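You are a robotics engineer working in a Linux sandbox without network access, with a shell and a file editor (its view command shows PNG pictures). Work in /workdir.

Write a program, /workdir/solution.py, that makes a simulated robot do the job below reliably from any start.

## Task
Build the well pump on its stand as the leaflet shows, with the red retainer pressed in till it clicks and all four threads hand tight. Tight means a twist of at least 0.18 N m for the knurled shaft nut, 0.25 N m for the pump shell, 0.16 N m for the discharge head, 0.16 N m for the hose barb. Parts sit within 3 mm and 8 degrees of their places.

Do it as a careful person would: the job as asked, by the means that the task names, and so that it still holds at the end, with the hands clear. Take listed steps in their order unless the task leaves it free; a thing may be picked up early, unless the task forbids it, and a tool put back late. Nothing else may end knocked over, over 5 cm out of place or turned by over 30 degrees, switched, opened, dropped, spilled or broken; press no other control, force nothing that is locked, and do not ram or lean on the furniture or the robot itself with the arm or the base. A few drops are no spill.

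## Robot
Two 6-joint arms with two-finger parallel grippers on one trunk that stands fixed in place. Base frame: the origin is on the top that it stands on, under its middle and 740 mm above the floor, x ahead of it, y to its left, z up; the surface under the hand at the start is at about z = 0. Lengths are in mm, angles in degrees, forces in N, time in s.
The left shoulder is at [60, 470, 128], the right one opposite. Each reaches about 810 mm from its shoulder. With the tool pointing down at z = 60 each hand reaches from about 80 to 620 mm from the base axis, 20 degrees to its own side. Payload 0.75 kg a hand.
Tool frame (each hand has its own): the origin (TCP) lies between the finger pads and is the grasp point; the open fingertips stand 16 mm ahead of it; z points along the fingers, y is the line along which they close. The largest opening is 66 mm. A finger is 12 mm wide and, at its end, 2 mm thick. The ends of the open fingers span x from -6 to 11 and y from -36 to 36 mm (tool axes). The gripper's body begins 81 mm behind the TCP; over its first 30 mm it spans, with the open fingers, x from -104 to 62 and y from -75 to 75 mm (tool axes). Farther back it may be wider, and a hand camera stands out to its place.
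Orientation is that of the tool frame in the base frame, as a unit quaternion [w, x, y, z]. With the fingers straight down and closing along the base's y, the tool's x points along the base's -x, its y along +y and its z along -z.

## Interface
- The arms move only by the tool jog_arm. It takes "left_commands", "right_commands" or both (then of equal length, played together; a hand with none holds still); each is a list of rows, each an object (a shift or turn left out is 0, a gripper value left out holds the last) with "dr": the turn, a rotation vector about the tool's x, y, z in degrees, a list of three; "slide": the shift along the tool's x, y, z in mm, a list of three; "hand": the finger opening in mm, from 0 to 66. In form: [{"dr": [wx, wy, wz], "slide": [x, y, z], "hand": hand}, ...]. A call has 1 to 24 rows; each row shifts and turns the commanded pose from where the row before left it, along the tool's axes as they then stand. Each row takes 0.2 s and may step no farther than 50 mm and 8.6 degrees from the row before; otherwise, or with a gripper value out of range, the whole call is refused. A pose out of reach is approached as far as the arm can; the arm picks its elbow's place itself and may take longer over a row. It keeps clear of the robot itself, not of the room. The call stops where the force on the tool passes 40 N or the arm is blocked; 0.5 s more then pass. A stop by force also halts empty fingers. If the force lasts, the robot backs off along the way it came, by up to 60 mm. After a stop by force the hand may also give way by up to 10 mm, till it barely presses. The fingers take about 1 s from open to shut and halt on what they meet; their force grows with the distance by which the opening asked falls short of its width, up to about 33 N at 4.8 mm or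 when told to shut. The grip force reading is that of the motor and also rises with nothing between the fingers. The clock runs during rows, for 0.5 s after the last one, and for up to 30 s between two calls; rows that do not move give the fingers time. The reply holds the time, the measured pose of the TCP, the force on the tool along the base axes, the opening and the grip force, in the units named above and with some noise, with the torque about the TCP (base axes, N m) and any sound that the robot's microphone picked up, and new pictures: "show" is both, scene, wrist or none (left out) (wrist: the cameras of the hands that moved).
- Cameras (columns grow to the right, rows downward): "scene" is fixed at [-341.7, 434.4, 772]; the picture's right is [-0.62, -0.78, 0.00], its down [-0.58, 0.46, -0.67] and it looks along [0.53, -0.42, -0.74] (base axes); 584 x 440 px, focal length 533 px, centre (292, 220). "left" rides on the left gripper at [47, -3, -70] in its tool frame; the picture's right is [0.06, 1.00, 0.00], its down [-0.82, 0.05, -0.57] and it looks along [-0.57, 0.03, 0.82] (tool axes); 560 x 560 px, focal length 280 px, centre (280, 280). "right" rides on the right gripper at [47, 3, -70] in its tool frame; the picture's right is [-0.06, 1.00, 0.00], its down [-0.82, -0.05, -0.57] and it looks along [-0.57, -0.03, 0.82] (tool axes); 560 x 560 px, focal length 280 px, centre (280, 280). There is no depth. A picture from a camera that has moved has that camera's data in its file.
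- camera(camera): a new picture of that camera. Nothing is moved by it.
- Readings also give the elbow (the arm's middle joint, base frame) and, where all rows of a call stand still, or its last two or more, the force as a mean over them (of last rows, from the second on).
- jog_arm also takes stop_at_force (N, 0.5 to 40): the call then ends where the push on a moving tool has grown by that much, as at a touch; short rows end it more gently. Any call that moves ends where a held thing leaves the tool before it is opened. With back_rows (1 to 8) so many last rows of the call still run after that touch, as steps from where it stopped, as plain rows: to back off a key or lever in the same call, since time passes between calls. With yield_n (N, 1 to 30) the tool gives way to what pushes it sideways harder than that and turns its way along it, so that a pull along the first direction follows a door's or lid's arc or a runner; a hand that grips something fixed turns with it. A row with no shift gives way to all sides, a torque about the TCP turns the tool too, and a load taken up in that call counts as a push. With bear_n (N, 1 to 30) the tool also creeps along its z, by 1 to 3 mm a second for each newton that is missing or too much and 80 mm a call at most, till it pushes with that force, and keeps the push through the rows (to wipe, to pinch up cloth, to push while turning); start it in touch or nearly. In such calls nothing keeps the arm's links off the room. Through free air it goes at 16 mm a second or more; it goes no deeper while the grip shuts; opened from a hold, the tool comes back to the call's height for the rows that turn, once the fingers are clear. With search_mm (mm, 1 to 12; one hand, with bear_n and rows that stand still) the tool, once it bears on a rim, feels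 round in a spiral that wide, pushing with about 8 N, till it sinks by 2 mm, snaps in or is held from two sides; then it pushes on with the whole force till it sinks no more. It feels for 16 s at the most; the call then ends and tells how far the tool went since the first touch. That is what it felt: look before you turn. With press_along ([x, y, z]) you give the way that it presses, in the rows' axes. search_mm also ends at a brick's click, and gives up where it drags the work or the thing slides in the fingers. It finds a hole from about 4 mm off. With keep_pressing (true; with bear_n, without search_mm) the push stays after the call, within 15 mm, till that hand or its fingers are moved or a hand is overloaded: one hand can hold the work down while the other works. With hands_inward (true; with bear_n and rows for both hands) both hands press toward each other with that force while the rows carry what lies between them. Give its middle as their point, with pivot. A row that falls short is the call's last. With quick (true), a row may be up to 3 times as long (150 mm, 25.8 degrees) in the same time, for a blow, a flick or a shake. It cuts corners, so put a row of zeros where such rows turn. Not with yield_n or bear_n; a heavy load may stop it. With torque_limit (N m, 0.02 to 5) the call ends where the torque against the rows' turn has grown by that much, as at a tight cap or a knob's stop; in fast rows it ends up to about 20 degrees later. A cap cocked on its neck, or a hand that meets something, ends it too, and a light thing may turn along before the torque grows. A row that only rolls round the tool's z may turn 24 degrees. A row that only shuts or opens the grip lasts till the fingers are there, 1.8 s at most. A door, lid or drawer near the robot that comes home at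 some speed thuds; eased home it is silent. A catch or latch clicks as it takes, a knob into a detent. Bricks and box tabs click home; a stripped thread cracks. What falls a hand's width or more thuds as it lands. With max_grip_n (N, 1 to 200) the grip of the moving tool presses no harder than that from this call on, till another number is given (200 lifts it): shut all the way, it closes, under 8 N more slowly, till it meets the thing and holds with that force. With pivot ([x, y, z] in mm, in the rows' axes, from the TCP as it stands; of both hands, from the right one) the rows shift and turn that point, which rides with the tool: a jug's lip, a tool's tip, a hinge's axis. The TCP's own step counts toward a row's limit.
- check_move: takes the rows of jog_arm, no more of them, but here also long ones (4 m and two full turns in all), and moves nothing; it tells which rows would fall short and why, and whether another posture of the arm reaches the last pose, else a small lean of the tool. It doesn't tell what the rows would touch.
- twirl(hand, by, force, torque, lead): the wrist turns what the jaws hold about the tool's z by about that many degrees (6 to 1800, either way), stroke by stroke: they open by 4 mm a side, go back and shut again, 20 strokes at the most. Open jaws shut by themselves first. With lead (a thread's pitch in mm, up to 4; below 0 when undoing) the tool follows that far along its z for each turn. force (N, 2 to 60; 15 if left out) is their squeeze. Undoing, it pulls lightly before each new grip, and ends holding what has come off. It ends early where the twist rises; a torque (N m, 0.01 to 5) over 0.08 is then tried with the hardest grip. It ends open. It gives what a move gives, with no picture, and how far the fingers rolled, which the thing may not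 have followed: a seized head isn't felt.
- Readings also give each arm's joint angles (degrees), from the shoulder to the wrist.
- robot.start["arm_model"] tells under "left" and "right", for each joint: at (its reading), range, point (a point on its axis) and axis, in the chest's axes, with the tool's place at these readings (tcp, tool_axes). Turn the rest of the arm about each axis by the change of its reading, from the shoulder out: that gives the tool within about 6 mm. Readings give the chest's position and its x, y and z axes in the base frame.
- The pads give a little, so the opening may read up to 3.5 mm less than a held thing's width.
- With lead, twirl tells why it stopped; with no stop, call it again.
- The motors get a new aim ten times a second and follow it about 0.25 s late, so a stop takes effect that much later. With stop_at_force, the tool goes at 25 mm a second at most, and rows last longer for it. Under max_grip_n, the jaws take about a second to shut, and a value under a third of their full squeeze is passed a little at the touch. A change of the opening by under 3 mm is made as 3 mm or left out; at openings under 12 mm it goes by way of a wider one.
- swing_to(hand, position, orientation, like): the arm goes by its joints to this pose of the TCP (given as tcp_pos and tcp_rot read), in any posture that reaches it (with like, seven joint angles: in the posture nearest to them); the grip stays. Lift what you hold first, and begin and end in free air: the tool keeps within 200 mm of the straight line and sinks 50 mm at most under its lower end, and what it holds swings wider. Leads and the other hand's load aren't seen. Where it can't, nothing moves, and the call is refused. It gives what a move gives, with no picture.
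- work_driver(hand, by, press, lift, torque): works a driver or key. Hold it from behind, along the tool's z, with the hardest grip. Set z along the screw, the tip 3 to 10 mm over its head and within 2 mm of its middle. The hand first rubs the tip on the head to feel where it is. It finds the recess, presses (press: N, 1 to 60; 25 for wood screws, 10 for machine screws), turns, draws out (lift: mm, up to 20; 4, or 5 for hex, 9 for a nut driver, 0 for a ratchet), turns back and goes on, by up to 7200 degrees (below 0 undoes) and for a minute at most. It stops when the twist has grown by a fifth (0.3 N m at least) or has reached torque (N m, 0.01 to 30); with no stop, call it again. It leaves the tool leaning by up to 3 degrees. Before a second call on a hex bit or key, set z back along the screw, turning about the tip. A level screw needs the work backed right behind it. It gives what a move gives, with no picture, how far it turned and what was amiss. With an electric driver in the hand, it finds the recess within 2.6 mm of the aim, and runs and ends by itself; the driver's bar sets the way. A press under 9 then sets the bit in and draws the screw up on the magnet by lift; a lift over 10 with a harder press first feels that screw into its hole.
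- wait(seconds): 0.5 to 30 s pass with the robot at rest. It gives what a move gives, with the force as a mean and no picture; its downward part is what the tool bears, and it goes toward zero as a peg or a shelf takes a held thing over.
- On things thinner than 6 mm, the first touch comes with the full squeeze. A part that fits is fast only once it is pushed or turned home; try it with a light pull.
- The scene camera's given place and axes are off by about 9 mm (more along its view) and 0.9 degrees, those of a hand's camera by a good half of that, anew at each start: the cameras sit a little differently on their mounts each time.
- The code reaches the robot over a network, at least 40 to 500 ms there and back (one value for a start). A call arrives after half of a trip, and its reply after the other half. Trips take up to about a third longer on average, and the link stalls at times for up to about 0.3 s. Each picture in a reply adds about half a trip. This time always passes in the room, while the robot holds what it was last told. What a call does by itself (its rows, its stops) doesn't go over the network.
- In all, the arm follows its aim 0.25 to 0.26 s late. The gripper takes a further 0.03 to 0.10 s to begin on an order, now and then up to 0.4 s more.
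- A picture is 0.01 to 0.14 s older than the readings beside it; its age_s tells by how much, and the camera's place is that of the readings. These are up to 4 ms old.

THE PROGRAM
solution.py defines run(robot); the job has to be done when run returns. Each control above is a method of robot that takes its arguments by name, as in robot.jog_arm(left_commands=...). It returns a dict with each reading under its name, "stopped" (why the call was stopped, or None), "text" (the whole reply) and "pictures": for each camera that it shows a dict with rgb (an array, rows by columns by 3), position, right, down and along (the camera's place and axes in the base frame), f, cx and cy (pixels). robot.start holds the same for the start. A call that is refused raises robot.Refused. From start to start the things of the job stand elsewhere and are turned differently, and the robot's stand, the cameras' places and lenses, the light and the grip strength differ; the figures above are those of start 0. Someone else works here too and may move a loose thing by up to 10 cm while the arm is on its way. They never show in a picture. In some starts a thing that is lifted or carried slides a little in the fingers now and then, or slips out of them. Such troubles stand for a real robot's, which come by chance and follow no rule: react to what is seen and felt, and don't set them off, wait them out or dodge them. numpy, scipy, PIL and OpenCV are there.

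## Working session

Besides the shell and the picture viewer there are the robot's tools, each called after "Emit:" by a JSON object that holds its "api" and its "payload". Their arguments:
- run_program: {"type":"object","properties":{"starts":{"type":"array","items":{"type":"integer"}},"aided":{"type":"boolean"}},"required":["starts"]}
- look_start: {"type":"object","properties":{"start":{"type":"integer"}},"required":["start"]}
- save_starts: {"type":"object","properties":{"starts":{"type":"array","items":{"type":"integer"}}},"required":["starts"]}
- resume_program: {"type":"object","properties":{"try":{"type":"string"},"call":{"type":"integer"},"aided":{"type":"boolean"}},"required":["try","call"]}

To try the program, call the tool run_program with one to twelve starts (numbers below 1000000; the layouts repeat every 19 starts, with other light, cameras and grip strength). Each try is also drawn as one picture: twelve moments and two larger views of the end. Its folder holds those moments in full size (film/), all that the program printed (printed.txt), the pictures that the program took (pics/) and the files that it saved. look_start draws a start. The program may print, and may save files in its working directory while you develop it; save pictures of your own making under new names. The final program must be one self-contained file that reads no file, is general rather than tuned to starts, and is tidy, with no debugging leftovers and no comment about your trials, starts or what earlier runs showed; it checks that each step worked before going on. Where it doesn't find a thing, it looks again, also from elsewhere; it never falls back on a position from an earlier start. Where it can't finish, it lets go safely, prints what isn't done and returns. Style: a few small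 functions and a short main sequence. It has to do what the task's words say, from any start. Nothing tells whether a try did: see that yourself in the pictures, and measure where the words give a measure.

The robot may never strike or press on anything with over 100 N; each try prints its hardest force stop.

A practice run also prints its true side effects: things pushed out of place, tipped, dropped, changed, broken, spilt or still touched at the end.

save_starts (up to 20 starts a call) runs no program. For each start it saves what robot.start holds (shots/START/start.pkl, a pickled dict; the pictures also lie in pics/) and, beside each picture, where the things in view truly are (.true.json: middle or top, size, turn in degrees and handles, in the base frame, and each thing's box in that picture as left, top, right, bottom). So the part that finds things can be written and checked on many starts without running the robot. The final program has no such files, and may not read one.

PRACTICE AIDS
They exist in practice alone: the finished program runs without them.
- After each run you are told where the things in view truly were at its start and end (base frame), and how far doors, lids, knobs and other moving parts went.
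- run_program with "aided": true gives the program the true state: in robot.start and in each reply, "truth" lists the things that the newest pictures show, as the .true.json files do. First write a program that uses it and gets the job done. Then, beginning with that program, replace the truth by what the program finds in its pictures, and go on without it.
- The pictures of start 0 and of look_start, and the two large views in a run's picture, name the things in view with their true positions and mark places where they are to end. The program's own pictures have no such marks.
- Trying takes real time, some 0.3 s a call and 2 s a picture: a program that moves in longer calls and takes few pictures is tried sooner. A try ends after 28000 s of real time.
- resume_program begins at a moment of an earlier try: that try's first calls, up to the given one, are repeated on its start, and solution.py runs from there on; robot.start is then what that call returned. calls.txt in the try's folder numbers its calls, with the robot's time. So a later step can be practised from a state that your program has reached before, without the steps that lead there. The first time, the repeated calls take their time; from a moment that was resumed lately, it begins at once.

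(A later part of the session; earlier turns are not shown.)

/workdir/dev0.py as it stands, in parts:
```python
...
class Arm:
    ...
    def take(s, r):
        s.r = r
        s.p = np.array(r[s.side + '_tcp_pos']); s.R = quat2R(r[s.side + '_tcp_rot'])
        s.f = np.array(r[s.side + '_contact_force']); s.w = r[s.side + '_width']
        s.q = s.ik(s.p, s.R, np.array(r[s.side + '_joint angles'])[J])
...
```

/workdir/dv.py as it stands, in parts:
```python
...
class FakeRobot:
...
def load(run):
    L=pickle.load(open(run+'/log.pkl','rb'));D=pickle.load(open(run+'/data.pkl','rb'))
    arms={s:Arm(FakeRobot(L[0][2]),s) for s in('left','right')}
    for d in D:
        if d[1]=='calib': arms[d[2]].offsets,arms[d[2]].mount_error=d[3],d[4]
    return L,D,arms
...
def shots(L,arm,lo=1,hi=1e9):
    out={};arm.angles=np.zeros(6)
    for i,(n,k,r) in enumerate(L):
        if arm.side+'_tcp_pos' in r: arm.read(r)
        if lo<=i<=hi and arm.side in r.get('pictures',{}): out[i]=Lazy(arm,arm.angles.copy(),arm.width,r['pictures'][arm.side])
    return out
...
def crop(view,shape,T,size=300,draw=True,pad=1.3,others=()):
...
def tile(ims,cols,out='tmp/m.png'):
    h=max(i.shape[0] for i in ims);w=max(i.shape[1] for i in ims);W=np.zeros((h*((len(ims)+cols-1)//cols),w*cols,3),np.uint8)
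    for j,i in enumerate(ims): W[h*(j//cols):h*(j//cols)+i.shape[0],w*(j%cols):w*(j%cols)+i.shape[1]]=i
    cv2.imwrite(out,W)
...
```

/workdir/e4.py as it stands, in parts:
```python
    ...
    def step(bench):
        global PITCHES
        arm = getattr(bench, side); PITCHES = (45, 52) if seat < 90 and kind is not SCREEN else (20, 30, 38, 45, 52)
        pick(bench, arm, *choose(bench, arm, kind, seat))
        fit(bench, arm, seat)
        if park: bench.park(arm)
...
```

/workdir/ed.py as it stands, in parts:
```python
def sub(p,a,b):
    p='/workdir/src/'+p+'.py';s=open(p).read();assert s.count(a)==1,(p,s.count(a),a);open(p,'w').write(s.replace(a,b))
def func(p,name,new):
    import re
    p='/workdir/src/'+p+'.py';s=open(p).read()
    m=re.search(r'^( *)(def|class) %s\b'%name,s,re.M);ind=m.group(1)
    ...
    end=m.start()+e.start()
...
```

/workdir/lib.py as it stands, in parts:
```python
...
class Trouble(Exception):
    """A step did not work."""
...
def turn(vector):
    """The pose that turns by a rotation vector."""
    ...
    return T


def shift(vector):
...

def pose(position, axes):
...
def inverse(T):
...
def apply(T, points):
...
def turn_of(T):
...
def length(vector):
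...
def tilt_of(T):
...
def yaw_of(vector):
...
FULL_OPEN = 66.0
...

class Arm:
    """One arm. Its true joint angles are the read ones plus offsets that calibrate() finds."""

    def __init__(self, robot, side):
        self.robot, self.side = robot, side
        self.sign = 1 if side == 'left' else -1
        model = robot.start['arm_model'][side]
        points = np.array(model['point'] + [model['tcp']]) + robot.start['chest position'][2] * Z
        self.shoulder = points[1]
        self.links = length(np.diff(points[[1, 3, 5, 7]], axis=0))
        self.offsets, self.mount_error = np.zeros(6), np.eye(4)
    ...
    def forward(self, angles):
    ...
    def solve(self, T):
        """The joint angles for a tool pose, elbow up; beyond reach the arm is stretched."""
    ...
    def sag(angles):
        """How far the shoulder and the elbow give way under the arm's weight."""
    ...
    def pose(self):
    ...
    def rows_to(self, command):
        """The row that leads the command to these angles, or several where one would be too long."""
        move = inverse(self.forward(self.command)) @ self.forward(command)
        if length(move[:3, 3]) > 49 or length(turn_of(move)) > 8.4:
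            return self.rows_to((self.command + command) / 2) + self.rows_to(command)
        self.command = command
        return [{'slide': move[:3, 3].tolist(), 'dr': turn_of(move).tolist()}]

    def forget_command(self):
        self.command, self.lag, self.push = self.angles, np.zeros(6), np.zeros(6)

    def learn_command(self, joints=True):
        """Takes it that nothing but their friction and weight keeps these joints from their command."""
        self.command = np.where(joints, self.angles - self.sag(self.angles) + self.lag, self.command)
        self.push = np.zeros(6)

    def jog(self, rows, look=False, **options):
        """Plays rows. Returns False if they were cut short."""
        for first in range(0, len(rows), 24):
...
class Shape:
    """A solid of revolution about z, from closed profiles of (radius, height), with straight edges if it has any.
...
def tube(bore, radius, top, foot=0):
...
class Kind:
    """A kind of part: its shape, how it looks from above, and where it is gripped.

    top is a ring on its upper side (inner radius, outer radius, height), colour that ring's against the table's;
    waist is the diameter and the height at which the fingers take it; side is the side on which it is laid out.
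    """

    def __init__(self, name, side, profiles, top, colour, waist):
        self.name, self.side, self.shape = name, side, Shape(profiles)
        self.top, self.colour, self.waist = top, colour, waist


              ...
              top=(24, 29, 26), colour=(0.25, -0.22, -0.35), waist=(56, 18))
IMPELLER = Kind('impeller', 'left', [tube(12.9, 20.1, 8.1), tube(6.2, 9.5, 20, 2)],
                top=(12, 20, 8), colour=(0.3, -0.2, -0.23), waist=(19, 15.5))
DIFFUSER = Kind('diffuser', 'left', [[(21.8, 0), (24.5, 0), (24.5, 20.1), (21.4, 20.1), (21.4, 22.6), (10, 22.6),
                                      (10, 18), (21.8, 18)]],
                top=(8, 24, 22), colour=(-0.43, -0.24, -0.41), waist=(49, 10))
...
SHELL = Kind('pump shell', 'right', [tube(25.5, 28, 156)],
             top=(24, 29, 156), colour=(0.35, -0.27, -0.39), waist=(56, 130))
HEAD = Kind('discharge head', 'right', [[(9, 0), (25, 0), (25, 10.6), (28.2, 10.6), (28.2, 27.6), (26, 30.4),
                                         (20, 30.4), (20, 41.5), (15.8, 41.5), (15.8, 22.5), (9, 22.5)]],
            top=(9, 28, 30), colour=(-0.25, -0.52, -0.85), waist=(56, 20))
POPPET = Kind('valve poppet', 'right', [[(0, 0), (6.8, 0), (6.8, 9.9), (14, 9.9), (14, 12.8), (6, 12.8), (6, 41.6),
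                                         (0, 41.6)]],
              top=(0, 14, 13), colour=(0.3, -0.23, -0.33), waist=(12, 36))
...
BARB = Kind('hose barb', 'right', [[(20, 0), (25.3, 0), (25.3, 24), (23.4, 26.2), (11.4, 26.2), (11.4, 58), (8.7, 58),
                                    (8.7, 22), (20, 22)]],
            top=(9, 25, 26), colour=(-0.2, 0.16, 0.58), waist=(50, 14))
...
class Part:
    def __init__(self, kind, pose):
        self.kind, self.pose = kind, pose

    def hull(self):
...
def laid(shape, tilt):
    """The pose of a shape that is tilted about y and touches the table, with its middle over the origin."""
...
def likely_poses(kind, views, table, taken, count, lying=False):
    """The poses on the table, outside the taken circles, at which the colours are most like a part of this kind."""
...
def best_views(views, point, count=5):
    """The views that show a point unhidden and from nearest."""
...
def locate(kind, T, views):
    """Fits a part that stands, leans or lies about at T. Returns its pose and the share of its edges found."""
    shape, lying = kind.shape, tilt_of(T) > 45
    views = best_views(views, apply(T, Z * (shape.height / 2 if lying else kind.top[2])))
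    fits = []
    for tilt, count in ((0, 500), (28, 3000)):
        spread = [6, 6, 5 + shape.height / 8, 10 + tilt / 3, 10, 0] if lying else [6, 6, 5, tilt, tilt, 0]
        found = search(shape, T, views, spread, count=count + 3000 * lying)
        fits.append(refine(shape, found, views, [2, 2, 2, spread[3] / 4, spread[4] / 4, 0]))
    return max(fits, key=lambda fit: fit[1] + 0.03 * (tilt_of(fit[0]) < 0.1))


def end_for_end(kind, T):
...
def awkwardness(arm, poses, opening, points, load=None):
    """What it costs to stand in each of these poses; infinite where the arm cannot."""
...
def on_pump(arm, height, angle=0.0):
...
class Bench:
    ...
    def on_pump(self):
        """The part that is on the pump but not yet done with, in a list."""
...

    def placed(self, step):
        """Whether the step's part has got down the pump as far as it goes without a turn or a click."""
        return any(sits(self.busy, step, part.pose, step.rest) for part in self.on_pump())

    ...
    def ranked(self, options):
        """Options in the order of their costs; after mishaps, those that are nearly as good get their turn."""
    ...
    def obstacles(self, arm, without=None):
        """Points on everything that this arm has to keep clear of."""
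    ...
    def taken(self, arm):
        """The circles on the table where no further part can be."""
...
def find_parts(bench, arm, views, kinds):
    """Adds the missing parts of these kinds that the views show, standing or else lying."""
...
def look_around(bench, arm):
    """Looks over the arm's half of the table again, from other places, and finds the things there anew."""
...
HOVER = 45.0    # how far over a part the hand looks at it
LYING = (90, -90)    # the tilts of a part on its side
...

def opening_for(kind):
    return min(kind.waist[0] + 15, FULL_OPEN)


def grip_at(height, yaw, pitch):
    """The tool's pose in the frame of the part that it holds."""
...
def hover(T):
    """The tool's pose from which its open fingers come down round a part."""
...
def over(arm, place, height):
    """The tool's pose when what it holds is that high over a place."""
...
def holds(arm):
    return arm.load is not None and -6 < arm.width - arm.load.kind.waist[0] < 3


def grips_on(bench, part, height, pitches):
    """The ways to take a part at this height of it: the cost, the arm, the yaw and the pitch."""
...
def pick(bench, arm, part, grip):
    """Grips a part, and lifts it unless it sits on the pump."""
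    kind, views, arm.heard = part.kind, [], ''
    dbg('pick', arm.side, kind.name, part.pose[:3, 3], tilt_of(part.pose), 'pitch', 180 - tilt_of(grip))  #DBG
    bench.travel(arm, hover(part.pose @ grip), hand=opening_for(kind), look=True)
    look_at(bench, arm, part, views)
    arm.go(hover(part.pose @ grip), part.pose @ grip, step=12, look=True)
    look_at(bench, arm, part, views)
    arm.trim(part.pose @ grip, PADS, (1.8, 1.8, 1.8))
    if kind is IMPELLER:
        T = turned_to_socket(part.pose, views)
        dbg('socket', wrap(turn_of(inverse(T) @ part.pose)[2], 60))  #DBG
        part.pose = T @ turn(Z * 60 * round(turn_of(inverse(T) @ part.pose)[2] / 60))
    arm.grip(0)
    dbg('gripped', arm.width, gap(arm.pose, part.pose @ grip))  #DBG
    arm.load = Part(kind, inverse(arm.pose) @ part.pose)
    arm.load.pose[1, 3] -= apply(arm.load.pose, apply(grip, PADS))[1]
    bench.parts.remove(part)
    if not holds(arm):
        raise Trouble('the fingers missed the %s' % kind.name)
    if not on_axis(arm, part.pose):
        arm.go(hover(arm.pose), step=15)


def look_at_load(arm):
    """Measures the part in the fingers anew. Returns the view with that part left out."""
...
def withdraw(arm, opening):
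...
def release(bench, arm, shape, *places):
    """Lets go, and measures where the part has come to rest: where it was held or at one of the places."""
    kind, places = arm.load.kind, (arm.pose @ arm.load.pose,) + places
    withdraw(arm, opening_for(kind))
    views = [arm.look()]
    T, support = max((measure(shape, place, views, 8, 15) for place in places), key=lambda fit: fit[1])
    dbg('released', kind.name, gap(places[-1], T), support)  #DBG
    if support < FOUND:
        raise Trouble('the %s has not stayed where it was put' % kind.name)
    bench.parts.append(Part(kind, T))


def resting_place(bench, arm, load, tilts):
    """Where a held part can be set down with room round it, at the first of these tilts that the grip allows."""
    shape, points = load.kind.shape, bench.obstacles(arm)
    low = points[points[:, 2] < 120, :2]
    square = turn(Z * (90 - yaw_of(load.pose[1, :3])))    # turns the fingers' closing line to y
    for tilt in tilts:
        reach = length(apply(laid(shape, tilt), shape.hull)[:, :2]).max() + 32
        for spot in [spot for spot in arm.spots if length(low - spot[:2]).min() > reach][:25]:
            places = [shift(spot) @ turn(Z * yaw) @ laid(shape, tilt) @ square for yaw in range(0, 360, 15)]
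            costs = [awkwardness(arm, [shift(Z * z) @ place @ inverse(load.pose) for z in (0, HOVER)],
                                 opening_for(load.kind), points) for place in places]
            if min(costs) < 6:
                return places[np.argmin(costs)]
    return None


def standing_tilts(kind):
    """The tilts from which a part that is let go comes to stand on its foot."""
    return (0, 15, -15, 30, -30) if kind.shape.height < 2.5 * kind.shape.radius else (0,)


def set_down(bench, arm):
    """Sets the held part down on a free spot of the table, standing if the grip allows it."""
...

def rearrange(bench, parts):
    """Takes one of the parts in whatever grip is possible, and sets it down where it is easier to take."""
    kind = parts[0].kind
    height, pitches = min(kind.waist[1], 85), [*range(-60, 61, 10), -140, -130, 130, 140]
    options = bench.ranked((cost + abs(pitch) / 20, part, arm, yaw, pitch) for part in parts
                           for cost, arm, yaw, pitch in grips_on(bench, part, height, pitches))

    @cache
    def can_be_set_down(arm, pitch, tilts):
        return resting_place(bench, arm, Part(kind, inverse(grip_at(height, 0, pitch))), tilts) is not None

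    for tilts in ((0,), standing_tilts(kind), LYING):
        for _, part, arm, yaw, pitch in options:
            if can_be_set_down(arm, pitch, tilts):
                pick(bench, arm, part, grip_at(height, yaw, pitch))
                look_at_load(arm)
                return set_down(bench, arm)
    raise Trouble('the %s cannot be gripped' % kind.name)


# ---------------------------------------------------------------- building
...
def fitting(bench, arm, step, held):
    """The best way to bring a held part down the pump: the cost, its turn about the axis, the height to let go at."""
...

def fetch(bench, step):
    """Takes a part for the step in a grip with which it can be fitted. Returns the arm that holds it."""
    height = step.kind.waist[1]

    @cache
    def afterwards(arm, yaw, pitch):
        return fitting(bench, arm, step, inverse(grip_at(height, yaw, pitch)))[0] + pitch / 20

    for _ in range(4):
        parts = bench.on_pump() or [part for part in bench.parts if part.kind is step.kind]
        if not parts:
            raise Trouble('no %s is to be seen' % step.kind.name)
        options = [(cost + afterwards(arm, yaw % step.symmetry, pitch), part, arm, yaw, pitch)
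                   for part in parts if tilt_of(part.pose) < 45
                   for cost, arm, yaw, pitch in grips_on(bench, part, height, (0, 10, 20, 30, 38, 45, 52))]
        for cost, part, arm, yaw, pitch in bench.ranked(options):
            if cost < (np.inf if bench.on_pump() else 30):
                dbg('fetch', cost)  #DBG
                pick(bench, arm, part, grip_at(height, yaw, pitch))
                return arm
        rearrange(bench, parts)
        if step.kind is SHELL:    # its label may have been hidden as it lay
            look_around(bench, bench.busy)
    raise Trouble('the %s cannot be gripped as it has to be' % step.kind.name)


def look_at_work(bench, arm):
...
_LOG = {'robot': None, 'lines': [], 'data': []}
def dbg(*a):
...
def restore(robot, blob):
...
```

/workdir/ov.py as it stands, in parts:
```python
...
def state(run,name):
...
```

```bash
cd /workdir && cat > rc.py <<'E'
"""rc.py: rebuild the bench as it was at a look_around in a harness run"""
from dv import *
import lib
np.set_printoptions(precision=1,suppress=True,linewidth=200)
def scene(run,end,side,kind,lo=None):
    """bench + views of the look_around that ends at call `end`"""
    L=pickle.load(open(run+'/log.pkl','rb'));D=pickle.load(open(run+'/data.pkl','rb'))
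    st=[d for d in D if d[1]=='state' and d[0]<=end][-1];b=restore(FakeRobot(L[0][2]),st[3])
    arm=[a for a in b.arms if a.side==side][0];b.busy=arm
    lines=[l.split() for l in open(run+'/dbg.txt')]
    pk=[l for l in lines if int(l[0])>=st[0] and l[2]=='pick'][0];xy=np.array([float(x) for x in re.findall(r'-?\d+\.\d*',' '.join(pk))[:2]])
    p=min((p for p in b.parts if p.kind is kind),key=lambda p:length(p.pose[:2,3]-xy));b.parts.remove(p)
    lo=lo or max(int(l[0]) for l in lines if l[2]=='TROUBLE' and int(l[0])<end-3)+3
    sh=shots(L,arm,lo,end);views=[s() for s in sh.values()]
    tr=[t for i in range(lo,end+1) for t in L[i][2].get('truth',[])]
    return b,arm,views,L
CASES=[('runs/043_start19',82,'right',HEAD),('runs/043_start21',44,'right',SHELL),('runs/043_start21',333,'right',POPPET),('runs/043_start22',261,'right',BARB),
       ('runs/043_start21',434,'right',HEAD),('runs/043_start21',606,'left',DIFFUSER),('runs/043_start22',113,'left',IMPELLER),('runs/043_start22',432,'left',DIFFUSER),('runs/043_start24',81,'left',DIFFUSER)]
E
cat > tmp/g1.py <<'E'
from rc import *
lib._LOG['echo']=False
ims=[]
for run,end,side,kind in CASES[:4]:
    b,arm,views,L=scene(run,end,side,kind);n=len(b.parts);find_parts(b,arm,views,[kind]);part=b.parts[-1]
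    print(run,kind.name,len(b.parts)-n,part.pose[:3,3],part.pose[:3,2])
    height=min(kind.waist[1],85)
    o=list(grips_on(b,part,height,[*range(-60,61,10),-140,-130,130,140]));print('options',len(o),sorted({(x[1].side,x[3]) for x in o}))
    o=list(grips_on(b,part,height,range(-180,180,10)));print('all',len(o),sorted({(x[1].side[0],x[3]) for x in o}))
    v=best_views(views,part.pose[:3,3])[0];ims.append(crop(v,kind.shape,part.pose,380,pad=3))
tile(ims,4,'tmp/o.png')
E
PYTHONPATH=. OMP_NUM_THREADS=1 python tmp/g1.py
```

```text
Traceback (most recent call last):
  File "/workdir/tmp/g1.py", line 1, in <module>
    from rc import *
  File "/workdir/rc.py", line 2, in <module>
    from dv import *
  File "/workdir/dv.py", line 3, in <module>
    import lib
  File "/workdir/lib.py", line 11, in <module>
    import cv2
ModuleNotFoundError: No module named 'cv2'
```

View /workdir/tmp/o.png

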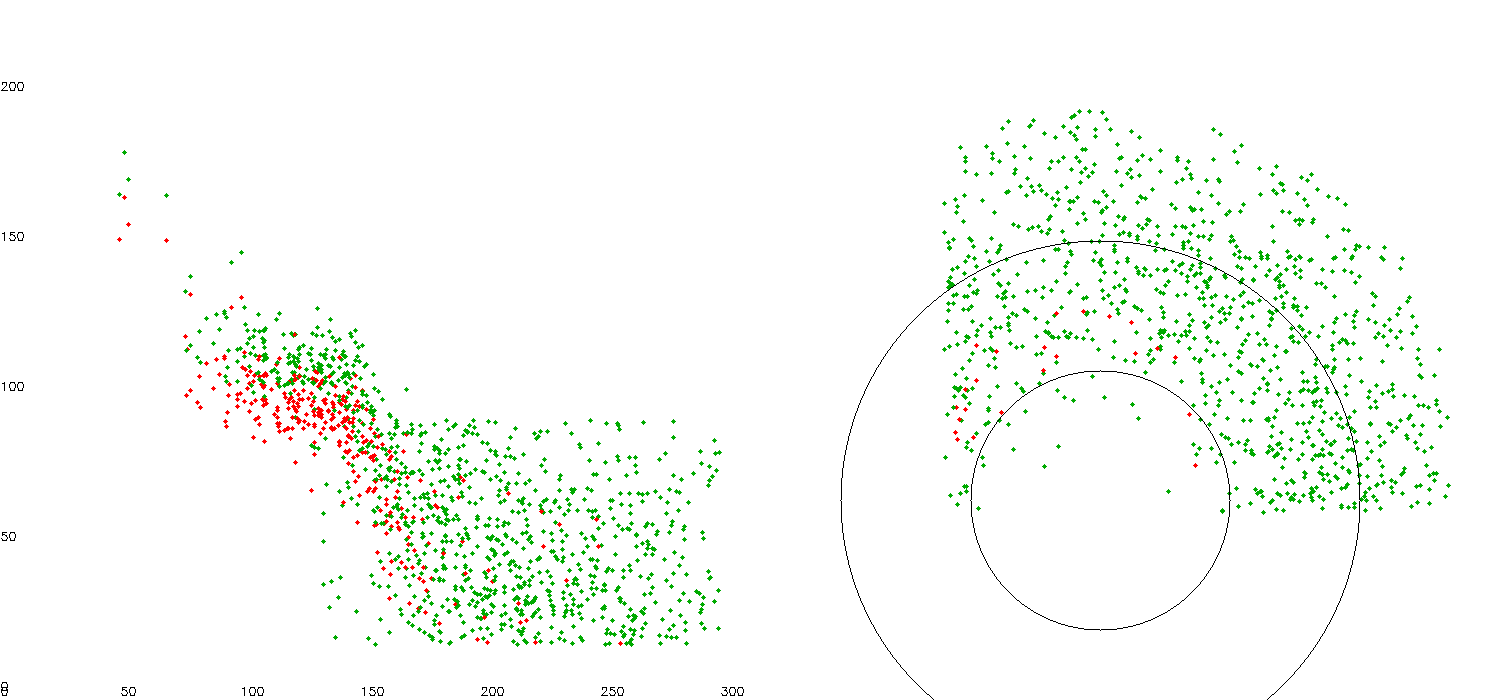

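```bash
cd /workdir && echo $PYTHONPATH; cat > py <<'E'
#!/bin/sh
PYTHONPATH=$PYTHONPATH:/workdir OMP_NUM_THREADS=1 exec python "$@"
E
chmod +x py; ./py tmp/g1.py
```

```text
runs/043_start19 discharge head 1 [  82.8 -190.7   34.9] [ 0.8 -0.6 -0. ]
options 0 []
all 0 []
runs/043_start21 pump shell 1 [335.9 -68.   28.1] [ 0.  1. -0.]
options 0 []
all 0 []
runs/043_start21 valve poppet 1 [ 170.2 -267.4   25.3] [-0.1 -1.  -0.2]
options 0 []
all 0 []
runs/043_start22 hose barb 1 [ 169.9 -226.6   40.5] [-0.9 -0.4 -0.3]
options 0 []
all 0 []
```

View /workdir/tmp/o.png

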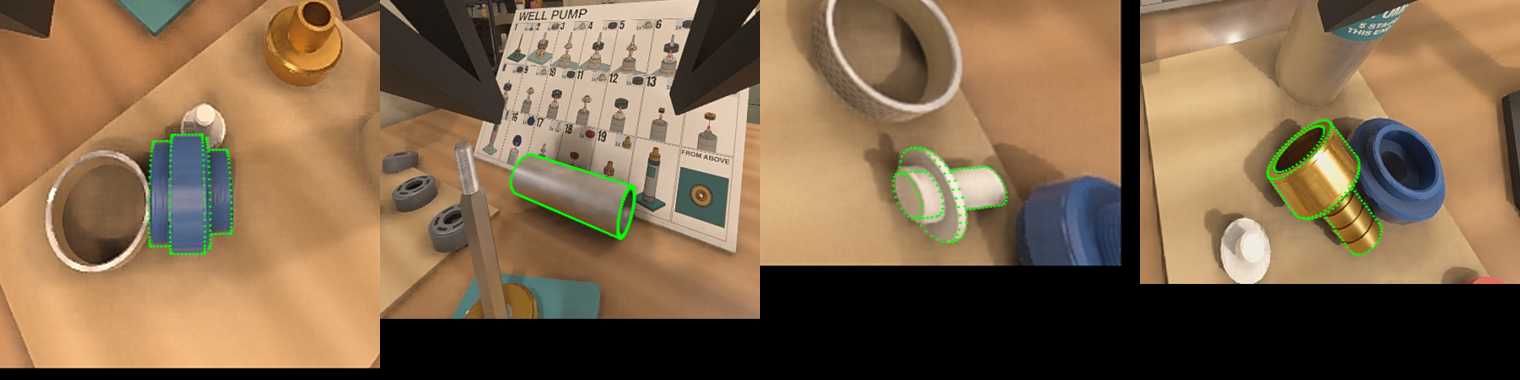

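```bash
cd /workdir && grep -H -E "TROUBLE" runs/03[7-9]_*/dbg.txt runs/04[01]_*/dbg.txt | sed 's/runs\///; s/\/dbg.txt//' | awk '{k=$0; sub(/:[0-9]+ [0-9]+s /," ",k); if(k!=p) print; p=k}' | cut -c1-110
```

```text
037_start1:313 703s TROUBLE the left arm was held up
037_start1:382 855s TROUBLE the shaft nut is not home
037_start1:639 1393s TROUBLE the valve poppet is not home
037_start11:59 153s TROUBLE the stand is not where it was
037_start11:229 499s TROUBLE the fingers missed the diffuser
037_start11:390 837s TROUBLE the bearing sleeve is not home
037_start11:402 871s TROUBLE the bearing sleeve cannot be gripped
037_start14:78 204s TROUBLE the impeller is not where it was
037_start14:411 824s TROUBLE the shaft nut is not home
037_start14:644 1245s TROUBLE the valve poppet is not home
037_start14:660 1293s TROUBLE the valve poppet is not where it was
037_start2:356 806s TROUBLE the bearing sleeve is not home
037_start2:634 1390s TROUBLE the valve poppet is not home
037_start2:651 1445s TROUBLE the valve poppet is not where it was
037_start4:29 91s TROUBLE the inlet screen slipped out of the fingers
037_start4:652 1283s TROUBLE the valve poppet is not home
037_start4:668 1329s TROUBLE the valve poppet is not where it was
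037_start4:774 1620s TROUBLE the hose barb is not where it was
038_start19:473 917s TROUBLE the pump shell slipped out of the fingers
038_start22:293 612s TROUBLE the diffuser does not go on
038_start24:279 556s TROUBLE the impeller does not go on
038_start24:744 1395s TROUBLE the discharge head has not run down its thread
038_start24:895 1685s TROUBLE the hose barb has not run down its thread
038_start25:374 762s TROUBLE the impeller does not go on
038_start25:587 1172s TROUBLE the right arm was held up
039_start27:62 144s TROUBLE the stand is not where it was
039_start29:142 246s TROUBLE the inlet screen does not go on
039_start29:209 405s TROUBLE the impeller is not where it was
039_start31:266 588s TROUBLE the diffuser is not where it was
039_start31:409 888s TROUBLE the left arm was held up
039_start32:558 1005s TROUBLE the pump shell does not go on
040_start20:326 712s TROUBLE the left arm was held up
040_start20:669 1406s TROUBLE the valve poppet is not home
040_start30:408 832s TROUBLE the left arm was held up
040_start30:654 1328s TROUBLE the right arm was held up
040_start30:795 1625s TROUBLE the valve poppet is not home
040_start33:697 1371s TROUBLE no hose barb is to be seen
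040_start34:359 728s TROUBLE the shaft nut is not where it was
040_start34:562 1105s TROUBLE the discharge head is not home
040_start34:661 1293s TROUBLE the right arm was held up
040_start35:590 1069s TROUBLE the pump shell does not go on
040_start36:251 508s TROUBLE the diffuser is not where it was
040_start37:299 602s TROUBLE the diffuser is not home
041_start39:383 842s TROUBLE the bearing sleeve is not home
041_start40:243 574s TROUBLE the impeller is not where it was
041_start42:484 940s TROUBLE the shaft nut cannot be gripped as it has to be
041_start42:659 1302s TROUBLE there is no place to set the shaft nut down
041_start45:610 1159s TROUBLE the discharge head slipped out of the fingers
041_start45:627 1216s TROUBLE the discharge head is not where it was
041_start45:654 1309s TROUBLE no discharge head is to be seen
041_start45:683 1419s TROUBLE the right arm was held up
041_start45:704 1478s TROUBLE the discharge head slipped out of the fingers
041_start45:730 1560s TROUBLE no discharge head is to be seen
041_start49:633 1252s TROUBLE the right arm was held up
041_start50:209 384s TROUBLE the diffuser does not go on
041_start50:327 604s TROUBLE the impeller does not go on
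041_start50:887 1536s TROUBLE the pump shell does not go on
041_start54:54 138s TROUBLE the inlet screen is not home
041_start54:694 1351s TROUBLE the right arm was held up
041_start56:409 791s TROUBLE there is no free way for the left arm
```

```bash
cd /workdir && for f in runs/03[89]_*/dbg.txt runs/04[01]_*/dbg.txt; do grep -B4 "held up" $f | grep -v -E "^[0-9]+ [0-9]+s (trim|stand|look|load|not)" | cut -c1-210 | sed "s|^|$(echo $f | cut -d/ -f2) |"; done
```

```text
038_start25 585 1166s fetch inf
038_start25 585 1166s pick right pump shell [ 207.15 -253.7 40.57] 94.70 pitch 60.00
038_start25 587 1172s CUT right ["right hand out of reach, approached as far as the arm can: row 5 (row 5: the arm would meet the robot's body; short by 6.0 mm and 0.0 degrees)"]
038_start25 587 1172s TROUBLE the right arm was held up
039_start31 404 880s press [ -1.11 0.92 181.5 ] [-0.13 -0.09 0.35] 6.29 [-0.38, 1.99, -0.42]
039_start31 405 882s press [ -0.87 0.48 179.89] [-0.13 0.07 0.36] 7.99 [-0.07, 0.53, 5.03]
039_start31 406 884s press [ -0.51 0.24 180.12] [-0.53 -0. 0.33] 9.14 [0.03, -2.42, 8.8]
039_start31 409 888s CUT left ['left hand out of reach, approached as far as the arm can: row 1 (row 1: joint 5 at its end (1 is at the shoulder); short by 4.0 mm and 1.0 degrees)']
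039_start31 409 888s TROUBLE the left arm was held up
040_start20 324 704s fetch 7.06
040_start20 324 704s pick left diffuser [232.44 359.53 5.03] 11.79 pitch 20.00
040_start20 326 712s CUT left ["left hand out of reach, approached as far as the arm can: row 5 (row 5: the arm would meet the robot's body; short by 6.0 mm and 0.0 degrees)"]
040_start20 326 712s TROUBLE the left arm was held up
040_start30 408 832s CUT left ['left hand out of reach, approached as far as the arm can: row 1 (row 1: joint 5 at its end (1 is at the shoulder); short by 22.0 mm and 1.0 degrees)']
040_start30 408 832s TROUBLE the left arm was held up
040_start30 --
040_start30 652 1321s fetch 6.12
040_start30 652 1321s pick right discharge head [ 124.45 -320.1 4.76] 14.73 pitch 0.00
040_start30 654 1328s CUT right ["right hand out of reach, approached as far as the arm can: row 4 (row 4: the arm would meet the robot's body; short by 4.0 mm and 0.0 degrees)"]
040_start30 654 1328s TROUBLE the right arm was held up
040_start30 --
040_start30 669 1370s fetch 5.58
040_start30 669 1370s pick right discharge head [ 124.23 -319.19 6.01] 14.31 pitch 0.00
040_start30 671 1378s CUT right ["right hand out of reach, approached as far as the arm can: row 4 (row 4: the arm would meet the robot's body; short by 7.0 mm and 0.0 degrees)"]
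040_start30 671 1378s TROUBLE the right arm was held up
040_start34 658 1283s fetch 6.23
040_start34 658 1283s pick right retainer [ -0.51 -315.67 7.15] 24.39 pitch 20.00
040_start34 661 1293s CUT right ["right hand out of reach, approached as far as the arm can: row 4 (row 4: the arm would meet the robot's body; short by 12.0 mm and 0.0 degrees)"]
040_start34 661 1293s TROUBLE the right arm was held up
040_start34 --
040_start34 677 1338s fetch 6.28
040_start34 677 1338s pick right retainer [ -0.46 -316.05 6.6 ] 24.31 pitch 20.00
040_start34 680 1350s CUT right ["right hand out of reach, approached as far as the arm can: row 3 (row 3: the arm would meet the robot's body; short by 3.0 mm and 0.0 degrees)"]
040_start34 680 1350s TROUBLE the right arm was held up
041_start45 680 1403s found discharge head [ 132.12 -255.64 34.48] 89.35 0.44
041_start45 680 1403s pick right discharge head [ 132.12 -255.64 34.48] 89.35 pitch 50.00
041_start45 683 1419s CUT right ["right hand out of reach, approached as far as the arm can: row 5 (row 5: the arm would meet the robot's body; short by 4.0 mm and 0.0 degrees)"]
041_start45 683 1419s TROUBLE the right arm was held up
041_start49 631 1246s fetch 5.82
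041_start49 631 1246s pick right discharge head [ 125.13 -319.25 6.29] 15.21 pitch 0.00
041_start49 633 1252s CUT right ["right hand out of reach, approached as far as the arm can: row 5 (row 5: the arm would meet the robot's body; short by 10.0 mm and 0.0 degrees)"]
041_start49 633 1252s TROUBLE the right arm was held up
041_start54 692 1345s fetch 4.21
041_start54 692 1345s pick right retainer [ 9.03 -316.76 9.18] 2.23 pitch 0.00
041_start54 694 1351s CUT right ["right hand out of reach, approached as far as the arm can: row 4 (row 4: the arm would meet the robot's body; short by 4.0 mm and 0.0 degrees)"]
041_start54 694 1351s TROUBLE the right arm was held up
```

```bash
cd /workdir && cat ed.py && cat > tmp/edit1.py <<'E'
from ed import *
# ---- the robot's own keep-out zone
sub('b_arm','''        self.command = command
        return [{'slide': move[:3, 3].tolist(), 'dr': turn_of(move).tolist()}]
''','''        self.command = command
        return [row_for(move)]

    def reaches(self, T):
        """Whether the robot will go to this pose and a little beyond: it keeps a wide berth round its own body."""
        angles = self.solve(shift(0.05 * (self.shoulder * (1, 1, -0.7) - T[:3, 3])) @ T)
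        poses = [self.forward(each) for each in np.linspace(self.command, angles - self.offsets - self.sag(angles), 13)]
        rows = [row_for(inverse(a) @ b) for a, b in zip(poses, poses[1:])]
        try:
            return 'last pose' not in self.robot.check_move(**{self.side + '_commands': rows})['text']
        except self.robot.Refused:
            return False
''')
sub('b_arm','''

class Arm:''','''

def row_for(move):
    return {'slide': move[:3, 3].tolist(), 'dr': turn_of(move).tolist()}


class Arm:''')
# ---- a second grip for parts that have fallen over
sub('e_parts','''    top is a ring on its upper side (inner radius, outer radius, height), colour that ring's against the table's;
    waist is the diameter and the height at which the fingers take it; side is the side on which it is laid out.
    """

    def __init__(self, name, side, profiles, top, colour, waist):
        self.name, self.side, self.shape = name, side, Shape(profiles)
        self.top, self.colour, self.waist = top, colour, waist
''','''    side: the side on which it is laid out. top: a ring on its upper side (inner radius, outer radius, height).
    colour: that ring's, against the table's. waist: the diameter and the height at which the fingers take it.
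    belly: the same for when it has fallen over.
    """

    def __init__(self, name, side, profiles, top, colour, waist, belly=None):
        self.name, self.side, self.shape = name, side, Shape(profiles)
        self.top, self.colour, self.waist, self.belly = top, colour, waist, belly or waist
''')
sub('e_parts','waist=(19, 15.5))','waist=(19, 15.5), belly=(40, 4))')
sub('e_parts','waist=(56, 130))','waist=(56, 130), belly=(56, 85))')
sub('e_parts','''    def __init__(self, kind, pose):
        self.kind, self.pose = kind, pose
''','''    def __init__(self, kind, pose, waist=None):
        self.kind, self.pose = kind, pose
        self.waist = waist or (kind.waist if tilt_of(pose) < 45 else kind.belly)
''')
sub('i_hand','''def opening_for(kind):
    return min(kind.waist[0] + 15, FULL_OPEN)''','''def opening_for(thing):
    return min(thing.waist[0] + 15, FULL_OPEN)''')
sub('i_hand','arm.load.kind.waist[0] < 3','arm.load.waist[0] < 3')
func('i_hand','grips_on','''def grips_on(bench, part, pitches):
    """The ways to take a part: the cost, the arm, the yaw and the pitch."""
    rest_of_it = part.hull()[abs(part.kind.shape.hull[:, 2] - part.waist[1]) > 25]
    for arm in bench.arms:
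        points = np.vstack([bench.obstacles(arm, part), rest_of_it])
        for pitch in pitches:
            for yaw in range(0, 360, 10):
                T = part.pose @ grip_at(part.waist[1], yaw, pitch)
                if abs(T[2, 1]) < 0.42 and T[2, 2] < -0.4:
                    cost = awkwardness(arm, [T, hover(T)], opening_for(part), points) + 15 * abs(T[2, 1])
                    if cost < np.inf:
                        yield cost + 3 * (arm.side != part.kind.side), arm, yaw, pitch
''')
sub('i_hand','hand=opening_for(kind), look=True)','hand=opening_for(part), look=True)')
sub('i_hand','arm.load = Part(kind, inverse(arm.pose) @ part.pose)','arm.load = Part(kind, inverse(arm.pose) @ part.pose, part.waist)')
sub('i_hand','    withdraw(arm, opening_for(kind))','    withdraw(arm, opening_for(arm.load))')
func('i_hand','resting_place','''def resting_place(bench, arm, load, tilts):
    """Where a held part can be set down with room round it, at the first of these tilts that the grip allows."""
    shape, points = load.kind.shape, bench.obstacles(arm)
    low = points[points[:, 2] < 120, :2]
    square = turn(Z * (90 - yaw_of(load.pose[1, :3])))    # turns the fingers' closing line to y
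    for tilt in tilts:
        reach = length(apply(laid(shape, tilt), shape.hull)[:, :2]).max() + 32
        for spot in [spot for spot in arm.spots if length(low - spot[:2]).min() > reach][:25]:
            places = [shift(spot) @ turn(Z * yaw) @ laid(shape, tilt) @ square for yaw in range(0, 360, 15)]
            costs = [awkwardness(arm, [shift(Z * z) @ place @ inverse(load.pose) for z in (0, HOVER)],
                                 opening_for(load), points) for place in places]
            cost, place = bench.ranked(zip(costs, places))[0]
            if cost < 6 and arm.reaches(shift(-8 * Z) @ place @ inverse(load.pose)):
                return place
    return None
''')
sub('i_hand','return (0, 15, -15, 30, -30) if kind.shape.height < 2.5 * kind.shape.radius else (0,)',
 '''steepest = np.degrees(np.arctan(1.1 * kind.shape.radius / kind.shape.height))
    return tuple(tilt for tilt in (0, 15, -15, 30, -30, 45, -45) if abs(tilt) < steepest and kind is not POPPET) or (0,)''')
func('i_hand','rearrange','''def rearrange(bench, parts):
    """Takes one of the parts in any grip, and sets it down where it is easier to take. Tells whether one could be."""
    kind, pitches = parts[0].kind, range(-140, 141, 10)
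    options = bench.ranked((cost + abs(pitch) / 20, part, arm, yaw, pitch) for part in parts
                           for cost, arm, yaw, pitch in grips_on(bench, part, pitches))

    @cache
    def can_be_set_down(arm, waist, pitch, tilts):
        return resting_place(bench, arm, Part(kind, inverse(grip_at(waist[1], 0, pitch)), waist), tilts) is not None

    for tilts in ((0,), standing_tilts(kind), LYING):
        for _, part, arm, yaw, pitch in options:
            grip = grip_at(part.waist[1], yaw, pitch)
            if can_be_set_down(arm, part.waist, pitch, tilts) and arm.reaches(part.pose @ grip):
                pick(bench, arm, part, grip)
                look_at_load(arm)
                set_down(bench, arm)
                return True
    return False
''')
func('j_build','fetch','''def fetch(bench, step):
    """Takes a part for the step in a grip with which it can be fitted. Returns the arm that holds it."""
    waist = step.kind.waist

    @cache
    def afterwards(arm, yaw, pitch):
        return fitting(bench, arm, step, inverse(grip_at(waist[1], yaw, pitch)))[0] + pitch / 20 + 10 * (pitch > 55)

    for _ in range(4):
        parts = bench.on_pump() or [part for part in bench.parts if part.kind is step.kind]
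        if not parts:
            raise Trouble('no %s is to be seen' % step.kind.name)
        options = [(cost + afterwards(arm, yaw % step.symmetry, pitch), part, arm, grip_at(waist[1], yaw, pitch))
                   for part in parts if part.waist == waist
                   for cost, arm, yaw, pitch in grips_on(bench, part, (0, 10, 20, 30, 38, 45, 52, 60, 70))]
        for cost, part, arm, grip in bench.ranked(options):
            if cost < (np.inf if bench.on_pump() else 30) and arm.reaches(part.pose @ grip):
                dbg('fetch', cost)  #DBG
                pick(bench, arm, part, grip)
                return arm
        if not (rearrange(bench, parts) or any(rearrange(bench, [other]) for other in bench.neighbours(parts[0]))):
            break
        if step.kind is SHELL:    # its label may have been hidden as it lay
            look_around(bench, bench.busy)
    raise Trouble('the %s cannot be gripped as it has to be' % step.kind.name)
''')
sub('h_bench','''    def placed(self, step):''','''    def neighbours(self, part):
        """The loose parts that may be in the way of fingers that take this one, the nearest first."""
        gaps = {other: length(other.hull()[:, None] - part.hull()).min() for other in self.parts if other is not part}
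        return sorted((other for other in gaps if gaps[other] < 50), key=gaps.get)

    def placed(self, step):''')
E
./py tmp/edit1.py && python build.py && grep -n "grips_on\|rearrange\|Part(" src/*.py e5.py
```

```text
def sub(p,a,b):
    p='/workdir/src/'+p+'.py';s=open(p).read();assert s.count(a)==1,(p,s.count(a),a);open(p,'w').write(s.replace(a,b))
def func(p,name,new):
    import re
    p='/workdir/src/'+p+'.py';s=open(p).read()
    m=re.search(r'^( *)(def|class) %s\b'%name,s,re.M);ind=m.group(1)
    e=re.search(r'\n\n+(?=%s\S)|\n\n+(?=\S)|\n\Z'%ind,s[m.start():])
    end=m.start()+e.start()
    open(p,'w').write(s[:m.start()]+new.strip('\n')+s[end:])
src/h_bench.py:142:                    bench.parts.append(Part(kind, oriented(kind, T, views)))
src/h_bench.py:158:        bench.parts.append(Part(step.kind, oriented(step.kind, T, views)))
src/i_hand.py:38:def grips_on(bench, part, pitches):
src/i_hand.py:78:    arm.load = Part(kind, inverse(arm.pose) @ part.pose, part.waist)
src/i_hand.py:145:    bench.parts.append(Part(kind, T))
src/i_hand.py:186:def rearrange(bench, parts):
src/i_hand.py:190:                           for cost, arm, yaw, pitch in grips_on(bench, part, pitches))
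src/i_hand.py:194:        return resting_place(bench, arm, Part(kind, inverse(grip_at(waist[1], 0, pitch)), waist), tilts) is not None
src/j_build.py:40:                   for cost, arm, yaw, pitch in grips_on(bench, part, (0, 10, 20, 30, 38, 45, 52, 60, 70))]
src/j_build.py:46:        if not (rearrange(bench, parts) or any(rearrange(bench, [other]) for other in bench.neighbours(parts[0]))):
src/j_build.py:144:    arm.load = Part(step.kind, held)
src/z_dev.py:52:        a.load = a.load and Part(g[a.load[0]], a.load[1]); bench.arms.append(a)
src/z_dev.py:53:    bench.parts = [Part(g[k], T) for k, T in state['parts']]; bench.busy = bench.arms[state['busy']]
```

```bash
cd /workdir && cat > tmp/edit2.py <<'E'
from ed import *
func('i_hand','standing_tilts','''def standing_tilts(kind):
    """The tilts from which a part that is let go comes to stand on its foot."""
    steepest = np.degrees(np.arctan2(1.4 * kind.shape.hull[0, 0], kind.shape.height))
    return tuple(tilt for tilt in (0, 15, -15, 30, -30, 45, -45) if abs(tilt) < steepest)
''')
sub('f_find','''    shape, lying = kind.shape, tilt_of(T) > 45
''','''    shape, lying = kind.shape, 45 < tilt_of(T) < 150
''')
E
./py tmp/edit2.py && python build.py && cat tmp/t3.py && cat > tmp/g2.py <<'E'
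from rc import *
import time
lib._LOG['echo']=False
ims=[]
for run,end,side,kind in CASES[4:]:
    b,arm,views,L=scene(run,end,side,kind)
    print(run,kind.name,len(views))
    for T in list(likely_poses(kind,views,arm.table,b.taken(arm),3)):
        t=time.time();f=[locate(kind,P,views) for P in (T,end_for_end(kind,T))]
        print('  ',T[:2,3],[(apply(x[0],Z*kind.shape.height/2),round(tilt_of(x[0])),round(x[1],2)) for x in f],round(time.time()-t,2))
        if len(ims)<10 and max(x[1] for x in f)>0.35:
            for x in f: ims.append(crop(best_views(views,T[:3,3])[0],kind.shape,x[0],280,pad=1.6))
tile(ims,6,'tmp/o.png')
E
./py tmp/g2.py
```

```text
import sys,time; sys.path.insert(0,'/workdir')
from ov import *
import lib
lib._LOG['echo']=False
for run in sys.argv[1:]:
    L,b=state(run,'s0');old=list(b.parts);b.parts=[];t=time.time()
    for arm,lo,hi in((b.arms[0],3,12),(b.arms[1],13,22)):
        views=[f() for f in shots(L,arm,lo,hi).values()]
        tc=table_colour(views)
        find_parts(b,arm,views,own_kinds(arm))
        print(arm.side,tc-arm.table,even_spots(arm,views)[:3,:2].tolist(),end=' ')
    print(run,len(old),len(b.parts),max(min(length(p.pose[:3,3]-q.pose[:3,3]) for q in b.parts if q.kind is p.kind) for p in old).round(1),'%.0fs'%(time.time()-t))
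print(TABLE.shape,TABLE[0,0],TABLE[-1,-1])
runs/043_start21 discharge head 13
   [ 162. -150.] [(array([ 162.7, -149.7,   34.8]), 0, np.float64(0.27)), (array([ 162.7, -149.5,   28. ]), 180, np.float64(0.47))] 0.8
   [224. -66.] [(array([231.6, -66.8,  17.1]), 0, np.float64(0.12)), (array([230.6, -59.4,  31.5]), 118, np.float64(0.14))] 0.79
   [138. -38.] [(array([141.5, -30.5,  23.7]), 0, np.float64(0.13)), (array([141.7, -34.5,  23.8]), 150, np.float64(0.15))] 0.8
runs/043_start21 diffuser 12
   [332. 150.] [(array([333.3, 148. ,  19.4]), 17, np.float64(0.47)), (array([334.3, 148. ,  17.9]), 167, np.float64(0.62))] 0.63
   [ 162. -132.] [(array([ 160.4, -135.1,   17.4]), 0, np.float64(0.2)), (array([ 156.8, -141.3,   18.8]), 155, np.float64(0.23))] 0.63
   [-84. 432.] [(array([-92.3, 435.5,  25.3]), 33, np.float64(0.22)), (array([-85.5, 432.4,  25.2]), 164, np.float64(0.19))] 0.13
runs/043_start22 impeller 11
   [184.  48.] [(array([184.3,  52.1,  11.6]), 0, np.float64(0.26)), (array([184. ,  51.7,  11.8]), 178, np.float64(0.41))] 0.55
   [ 80. 264.] [(array([ 79. , 263. ,  18.6]), 0, np.float64(0.76)), (array([ 77.8, 263.2,  10.1]), 170, np.float64(0.52))] 0.58
   [346.  78.] [(array([348.2,  77.6,  23.2]), 0, np.float64(0.2)), (array([353.7,  77.3,  29.4]), 152, np.float64(0.19))] 0.6
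runs/043_start22 diffuser 10
   [320. 154.] [(array([322.8, 153.9,  15.6]), 0, np.float64(0.47)), (array([322.9, 153.7,  13.6]), 179, np.float64(0.61))] 0.68
   [248.  10.] [(array([251.5,   3.3,  18.8]), 26, np.float64(0.18)), (array([252.8,   3.1,  21.7]), 140, np.float64(0.22))] 0.69
   [-74. 408.] [(array([-77. , 403.8,  24.1]), 0, np.float64(0.11)), (array([-71., 398.,   7.]), 127, np.float64(0.13))] 0.22
runs/043_start24 diffuser 9
   [320. 176.] [(array([327.2, 175.6,  11.4]), 0, np.float64(0.53)), (array([327.3, 175.4,   9.6]), 179, np.float64(0.7))] 0.58
   [-38. -66.] [(array([-39.2, -64.1,  14.4]), 0, np.float64(0.21)), (array([-34.1, -56.9,  21.7]), 180, np.float64(0.21))] 0.69
   [110.  10.] [(array([105.8,   1.1,   9.3]), 0, np.float64(0.13)), (array([109.6,  -2.4,  18.6]), 146, np.float64(0.18))] 0.71
```

View /workdir/tmp/o.png

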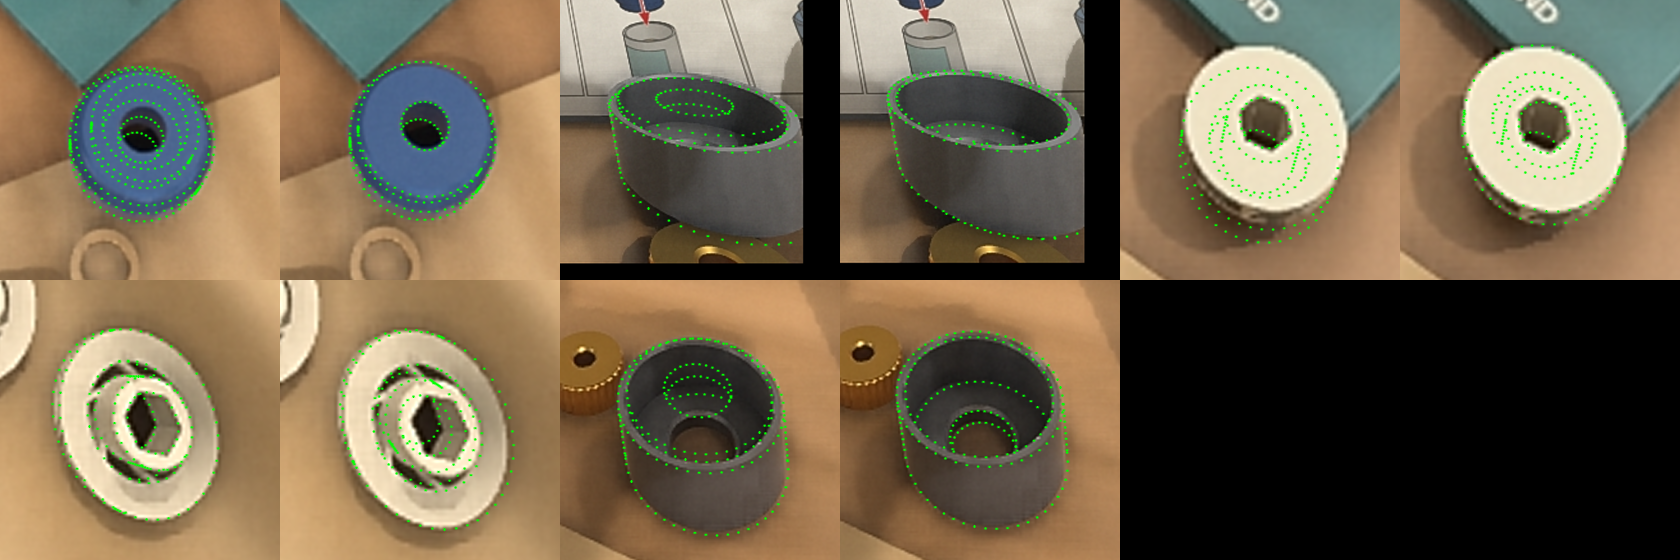

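```bash
cd /workdir && cat > tmp/edit3.py <<'E'
from ed import *
sub('e_parts',"""[tube(12.9, 20.1, 8.1), tube(6.2, 9.5, 20, 2)],""","""[[(6.2, 0), (20.1, 0), (20.1, 8.1), (12.9, 8.1), (12.9, 2), (9.5, 2), (9.5, 20),
                                      (6.2, 20)]],""")
E
cp lib.py tmp/lib_old.py; ./py tmp/edit3.py && python build.py && cat > tmp/g3.py <<'E'
from ov import *
import lib,lib_old,collections
lib._LOG['echo']=False
R=collections.defaultdict(list)
for run in ['runs/041_start%d'%n for n in (38,39,40,41,42,43,44,45,49,50)]:
    L,b=state(run,'s0')
    for arm,lo,hi in((b.arms[0],3,12),(b.arms[1],13,22)):
        views=[f() for f in shots(L,arm,lo,hi).values()]
        for p in b.parts:
            if p.kind.side!=arm.side or tilt_of(p.pose)>45: continue
            T=shift(np.r_[apply(p.pose,Z*p.kind.top[2])[:2],6])
            a,c=locate(p.kind,T,views),locate(p.kind,end_for_end(p.kind,T),views)
            o=locate(lib_old.IMPELLER,T,views)[1] if p.kind is IMPELLER else 0
            R[p.kind.name].append((a[1],c[1],a[1]-c[1],o))
for k,v in R.items():
    v=np.array(v);print(k,len(v),'up',np.percentile(v[:,0],[0,50]),'flip',np.percentile(v[:,1],[50,100]),'diff min',v[:,2].min().round(2),np.percentile(v[:,3],[0,50]))
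E
cp tmp/lib_old.py lib_old.py; ./py tmp/g3.py; ./py tmp/g2.py | sed -n 9,12p; rm lib_old.py
```

```text
discharge head 10 up [0.49 0.56] flip [0.44 0.51] diff min 0.06 [0. 0.]
retainer 10 up [0.48 0.69] flip [0.32 0.39] diff min 0.15 [0. 0.]
hose barb 10 up [0.51 0.57] flip [0.3  0.34] diff min 0.2 [0. 0.]
valve poppet 10 up [0.55 0.63] flip [0.47 0.51] diff min 0.13 [0. 0.]
pump shell 6 up [0.45 0.53] flip [0.53 0.59] diff min -0.04 [0. 0.]
inlet screen 10 up [0.51 0.61] flip [0.61 0.71] diff min -0.02 [0. 0.]
diffuser 50 up [0.5  0.61] flip [0.47 0.57] diff min 0.06 [0. 0.]
impeller 50 up [0.59 0.69] flip [0.63 0.72] diff min -0.0 [0.58 0.69]
shaft nut 10 up [0.53 0.64] flip [0.69 0.74] diff min -0.08 [0. 0.]
bearing sleeve 10 up [0.59 0.72] flip [0.8  0.86] diff min -0.13 [0. 0.]
runs/043_start22 impeller 11
   [184.  48.] [(array([184.3,  51.8,  11.4]), 0, np.float64(0.26)), (array([184. ,  51.7,  11.4]), 178, np.float64(0.78))] 0.61
   [ 80. 264.] [(array([ 79. , 263. ,  18.7]), 0, np.float64(0.76)), (array([ 79.2, 263. ,   7.2]), 180, np.float64(0.68))] 0.62
   [346.  78.] [(array([348.7,  77.7,  23.4]), 0, np.float64(0.19)), (array([344. ,  66.2,   9. ]), 143, np.float64(0.32))] 0.62
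```

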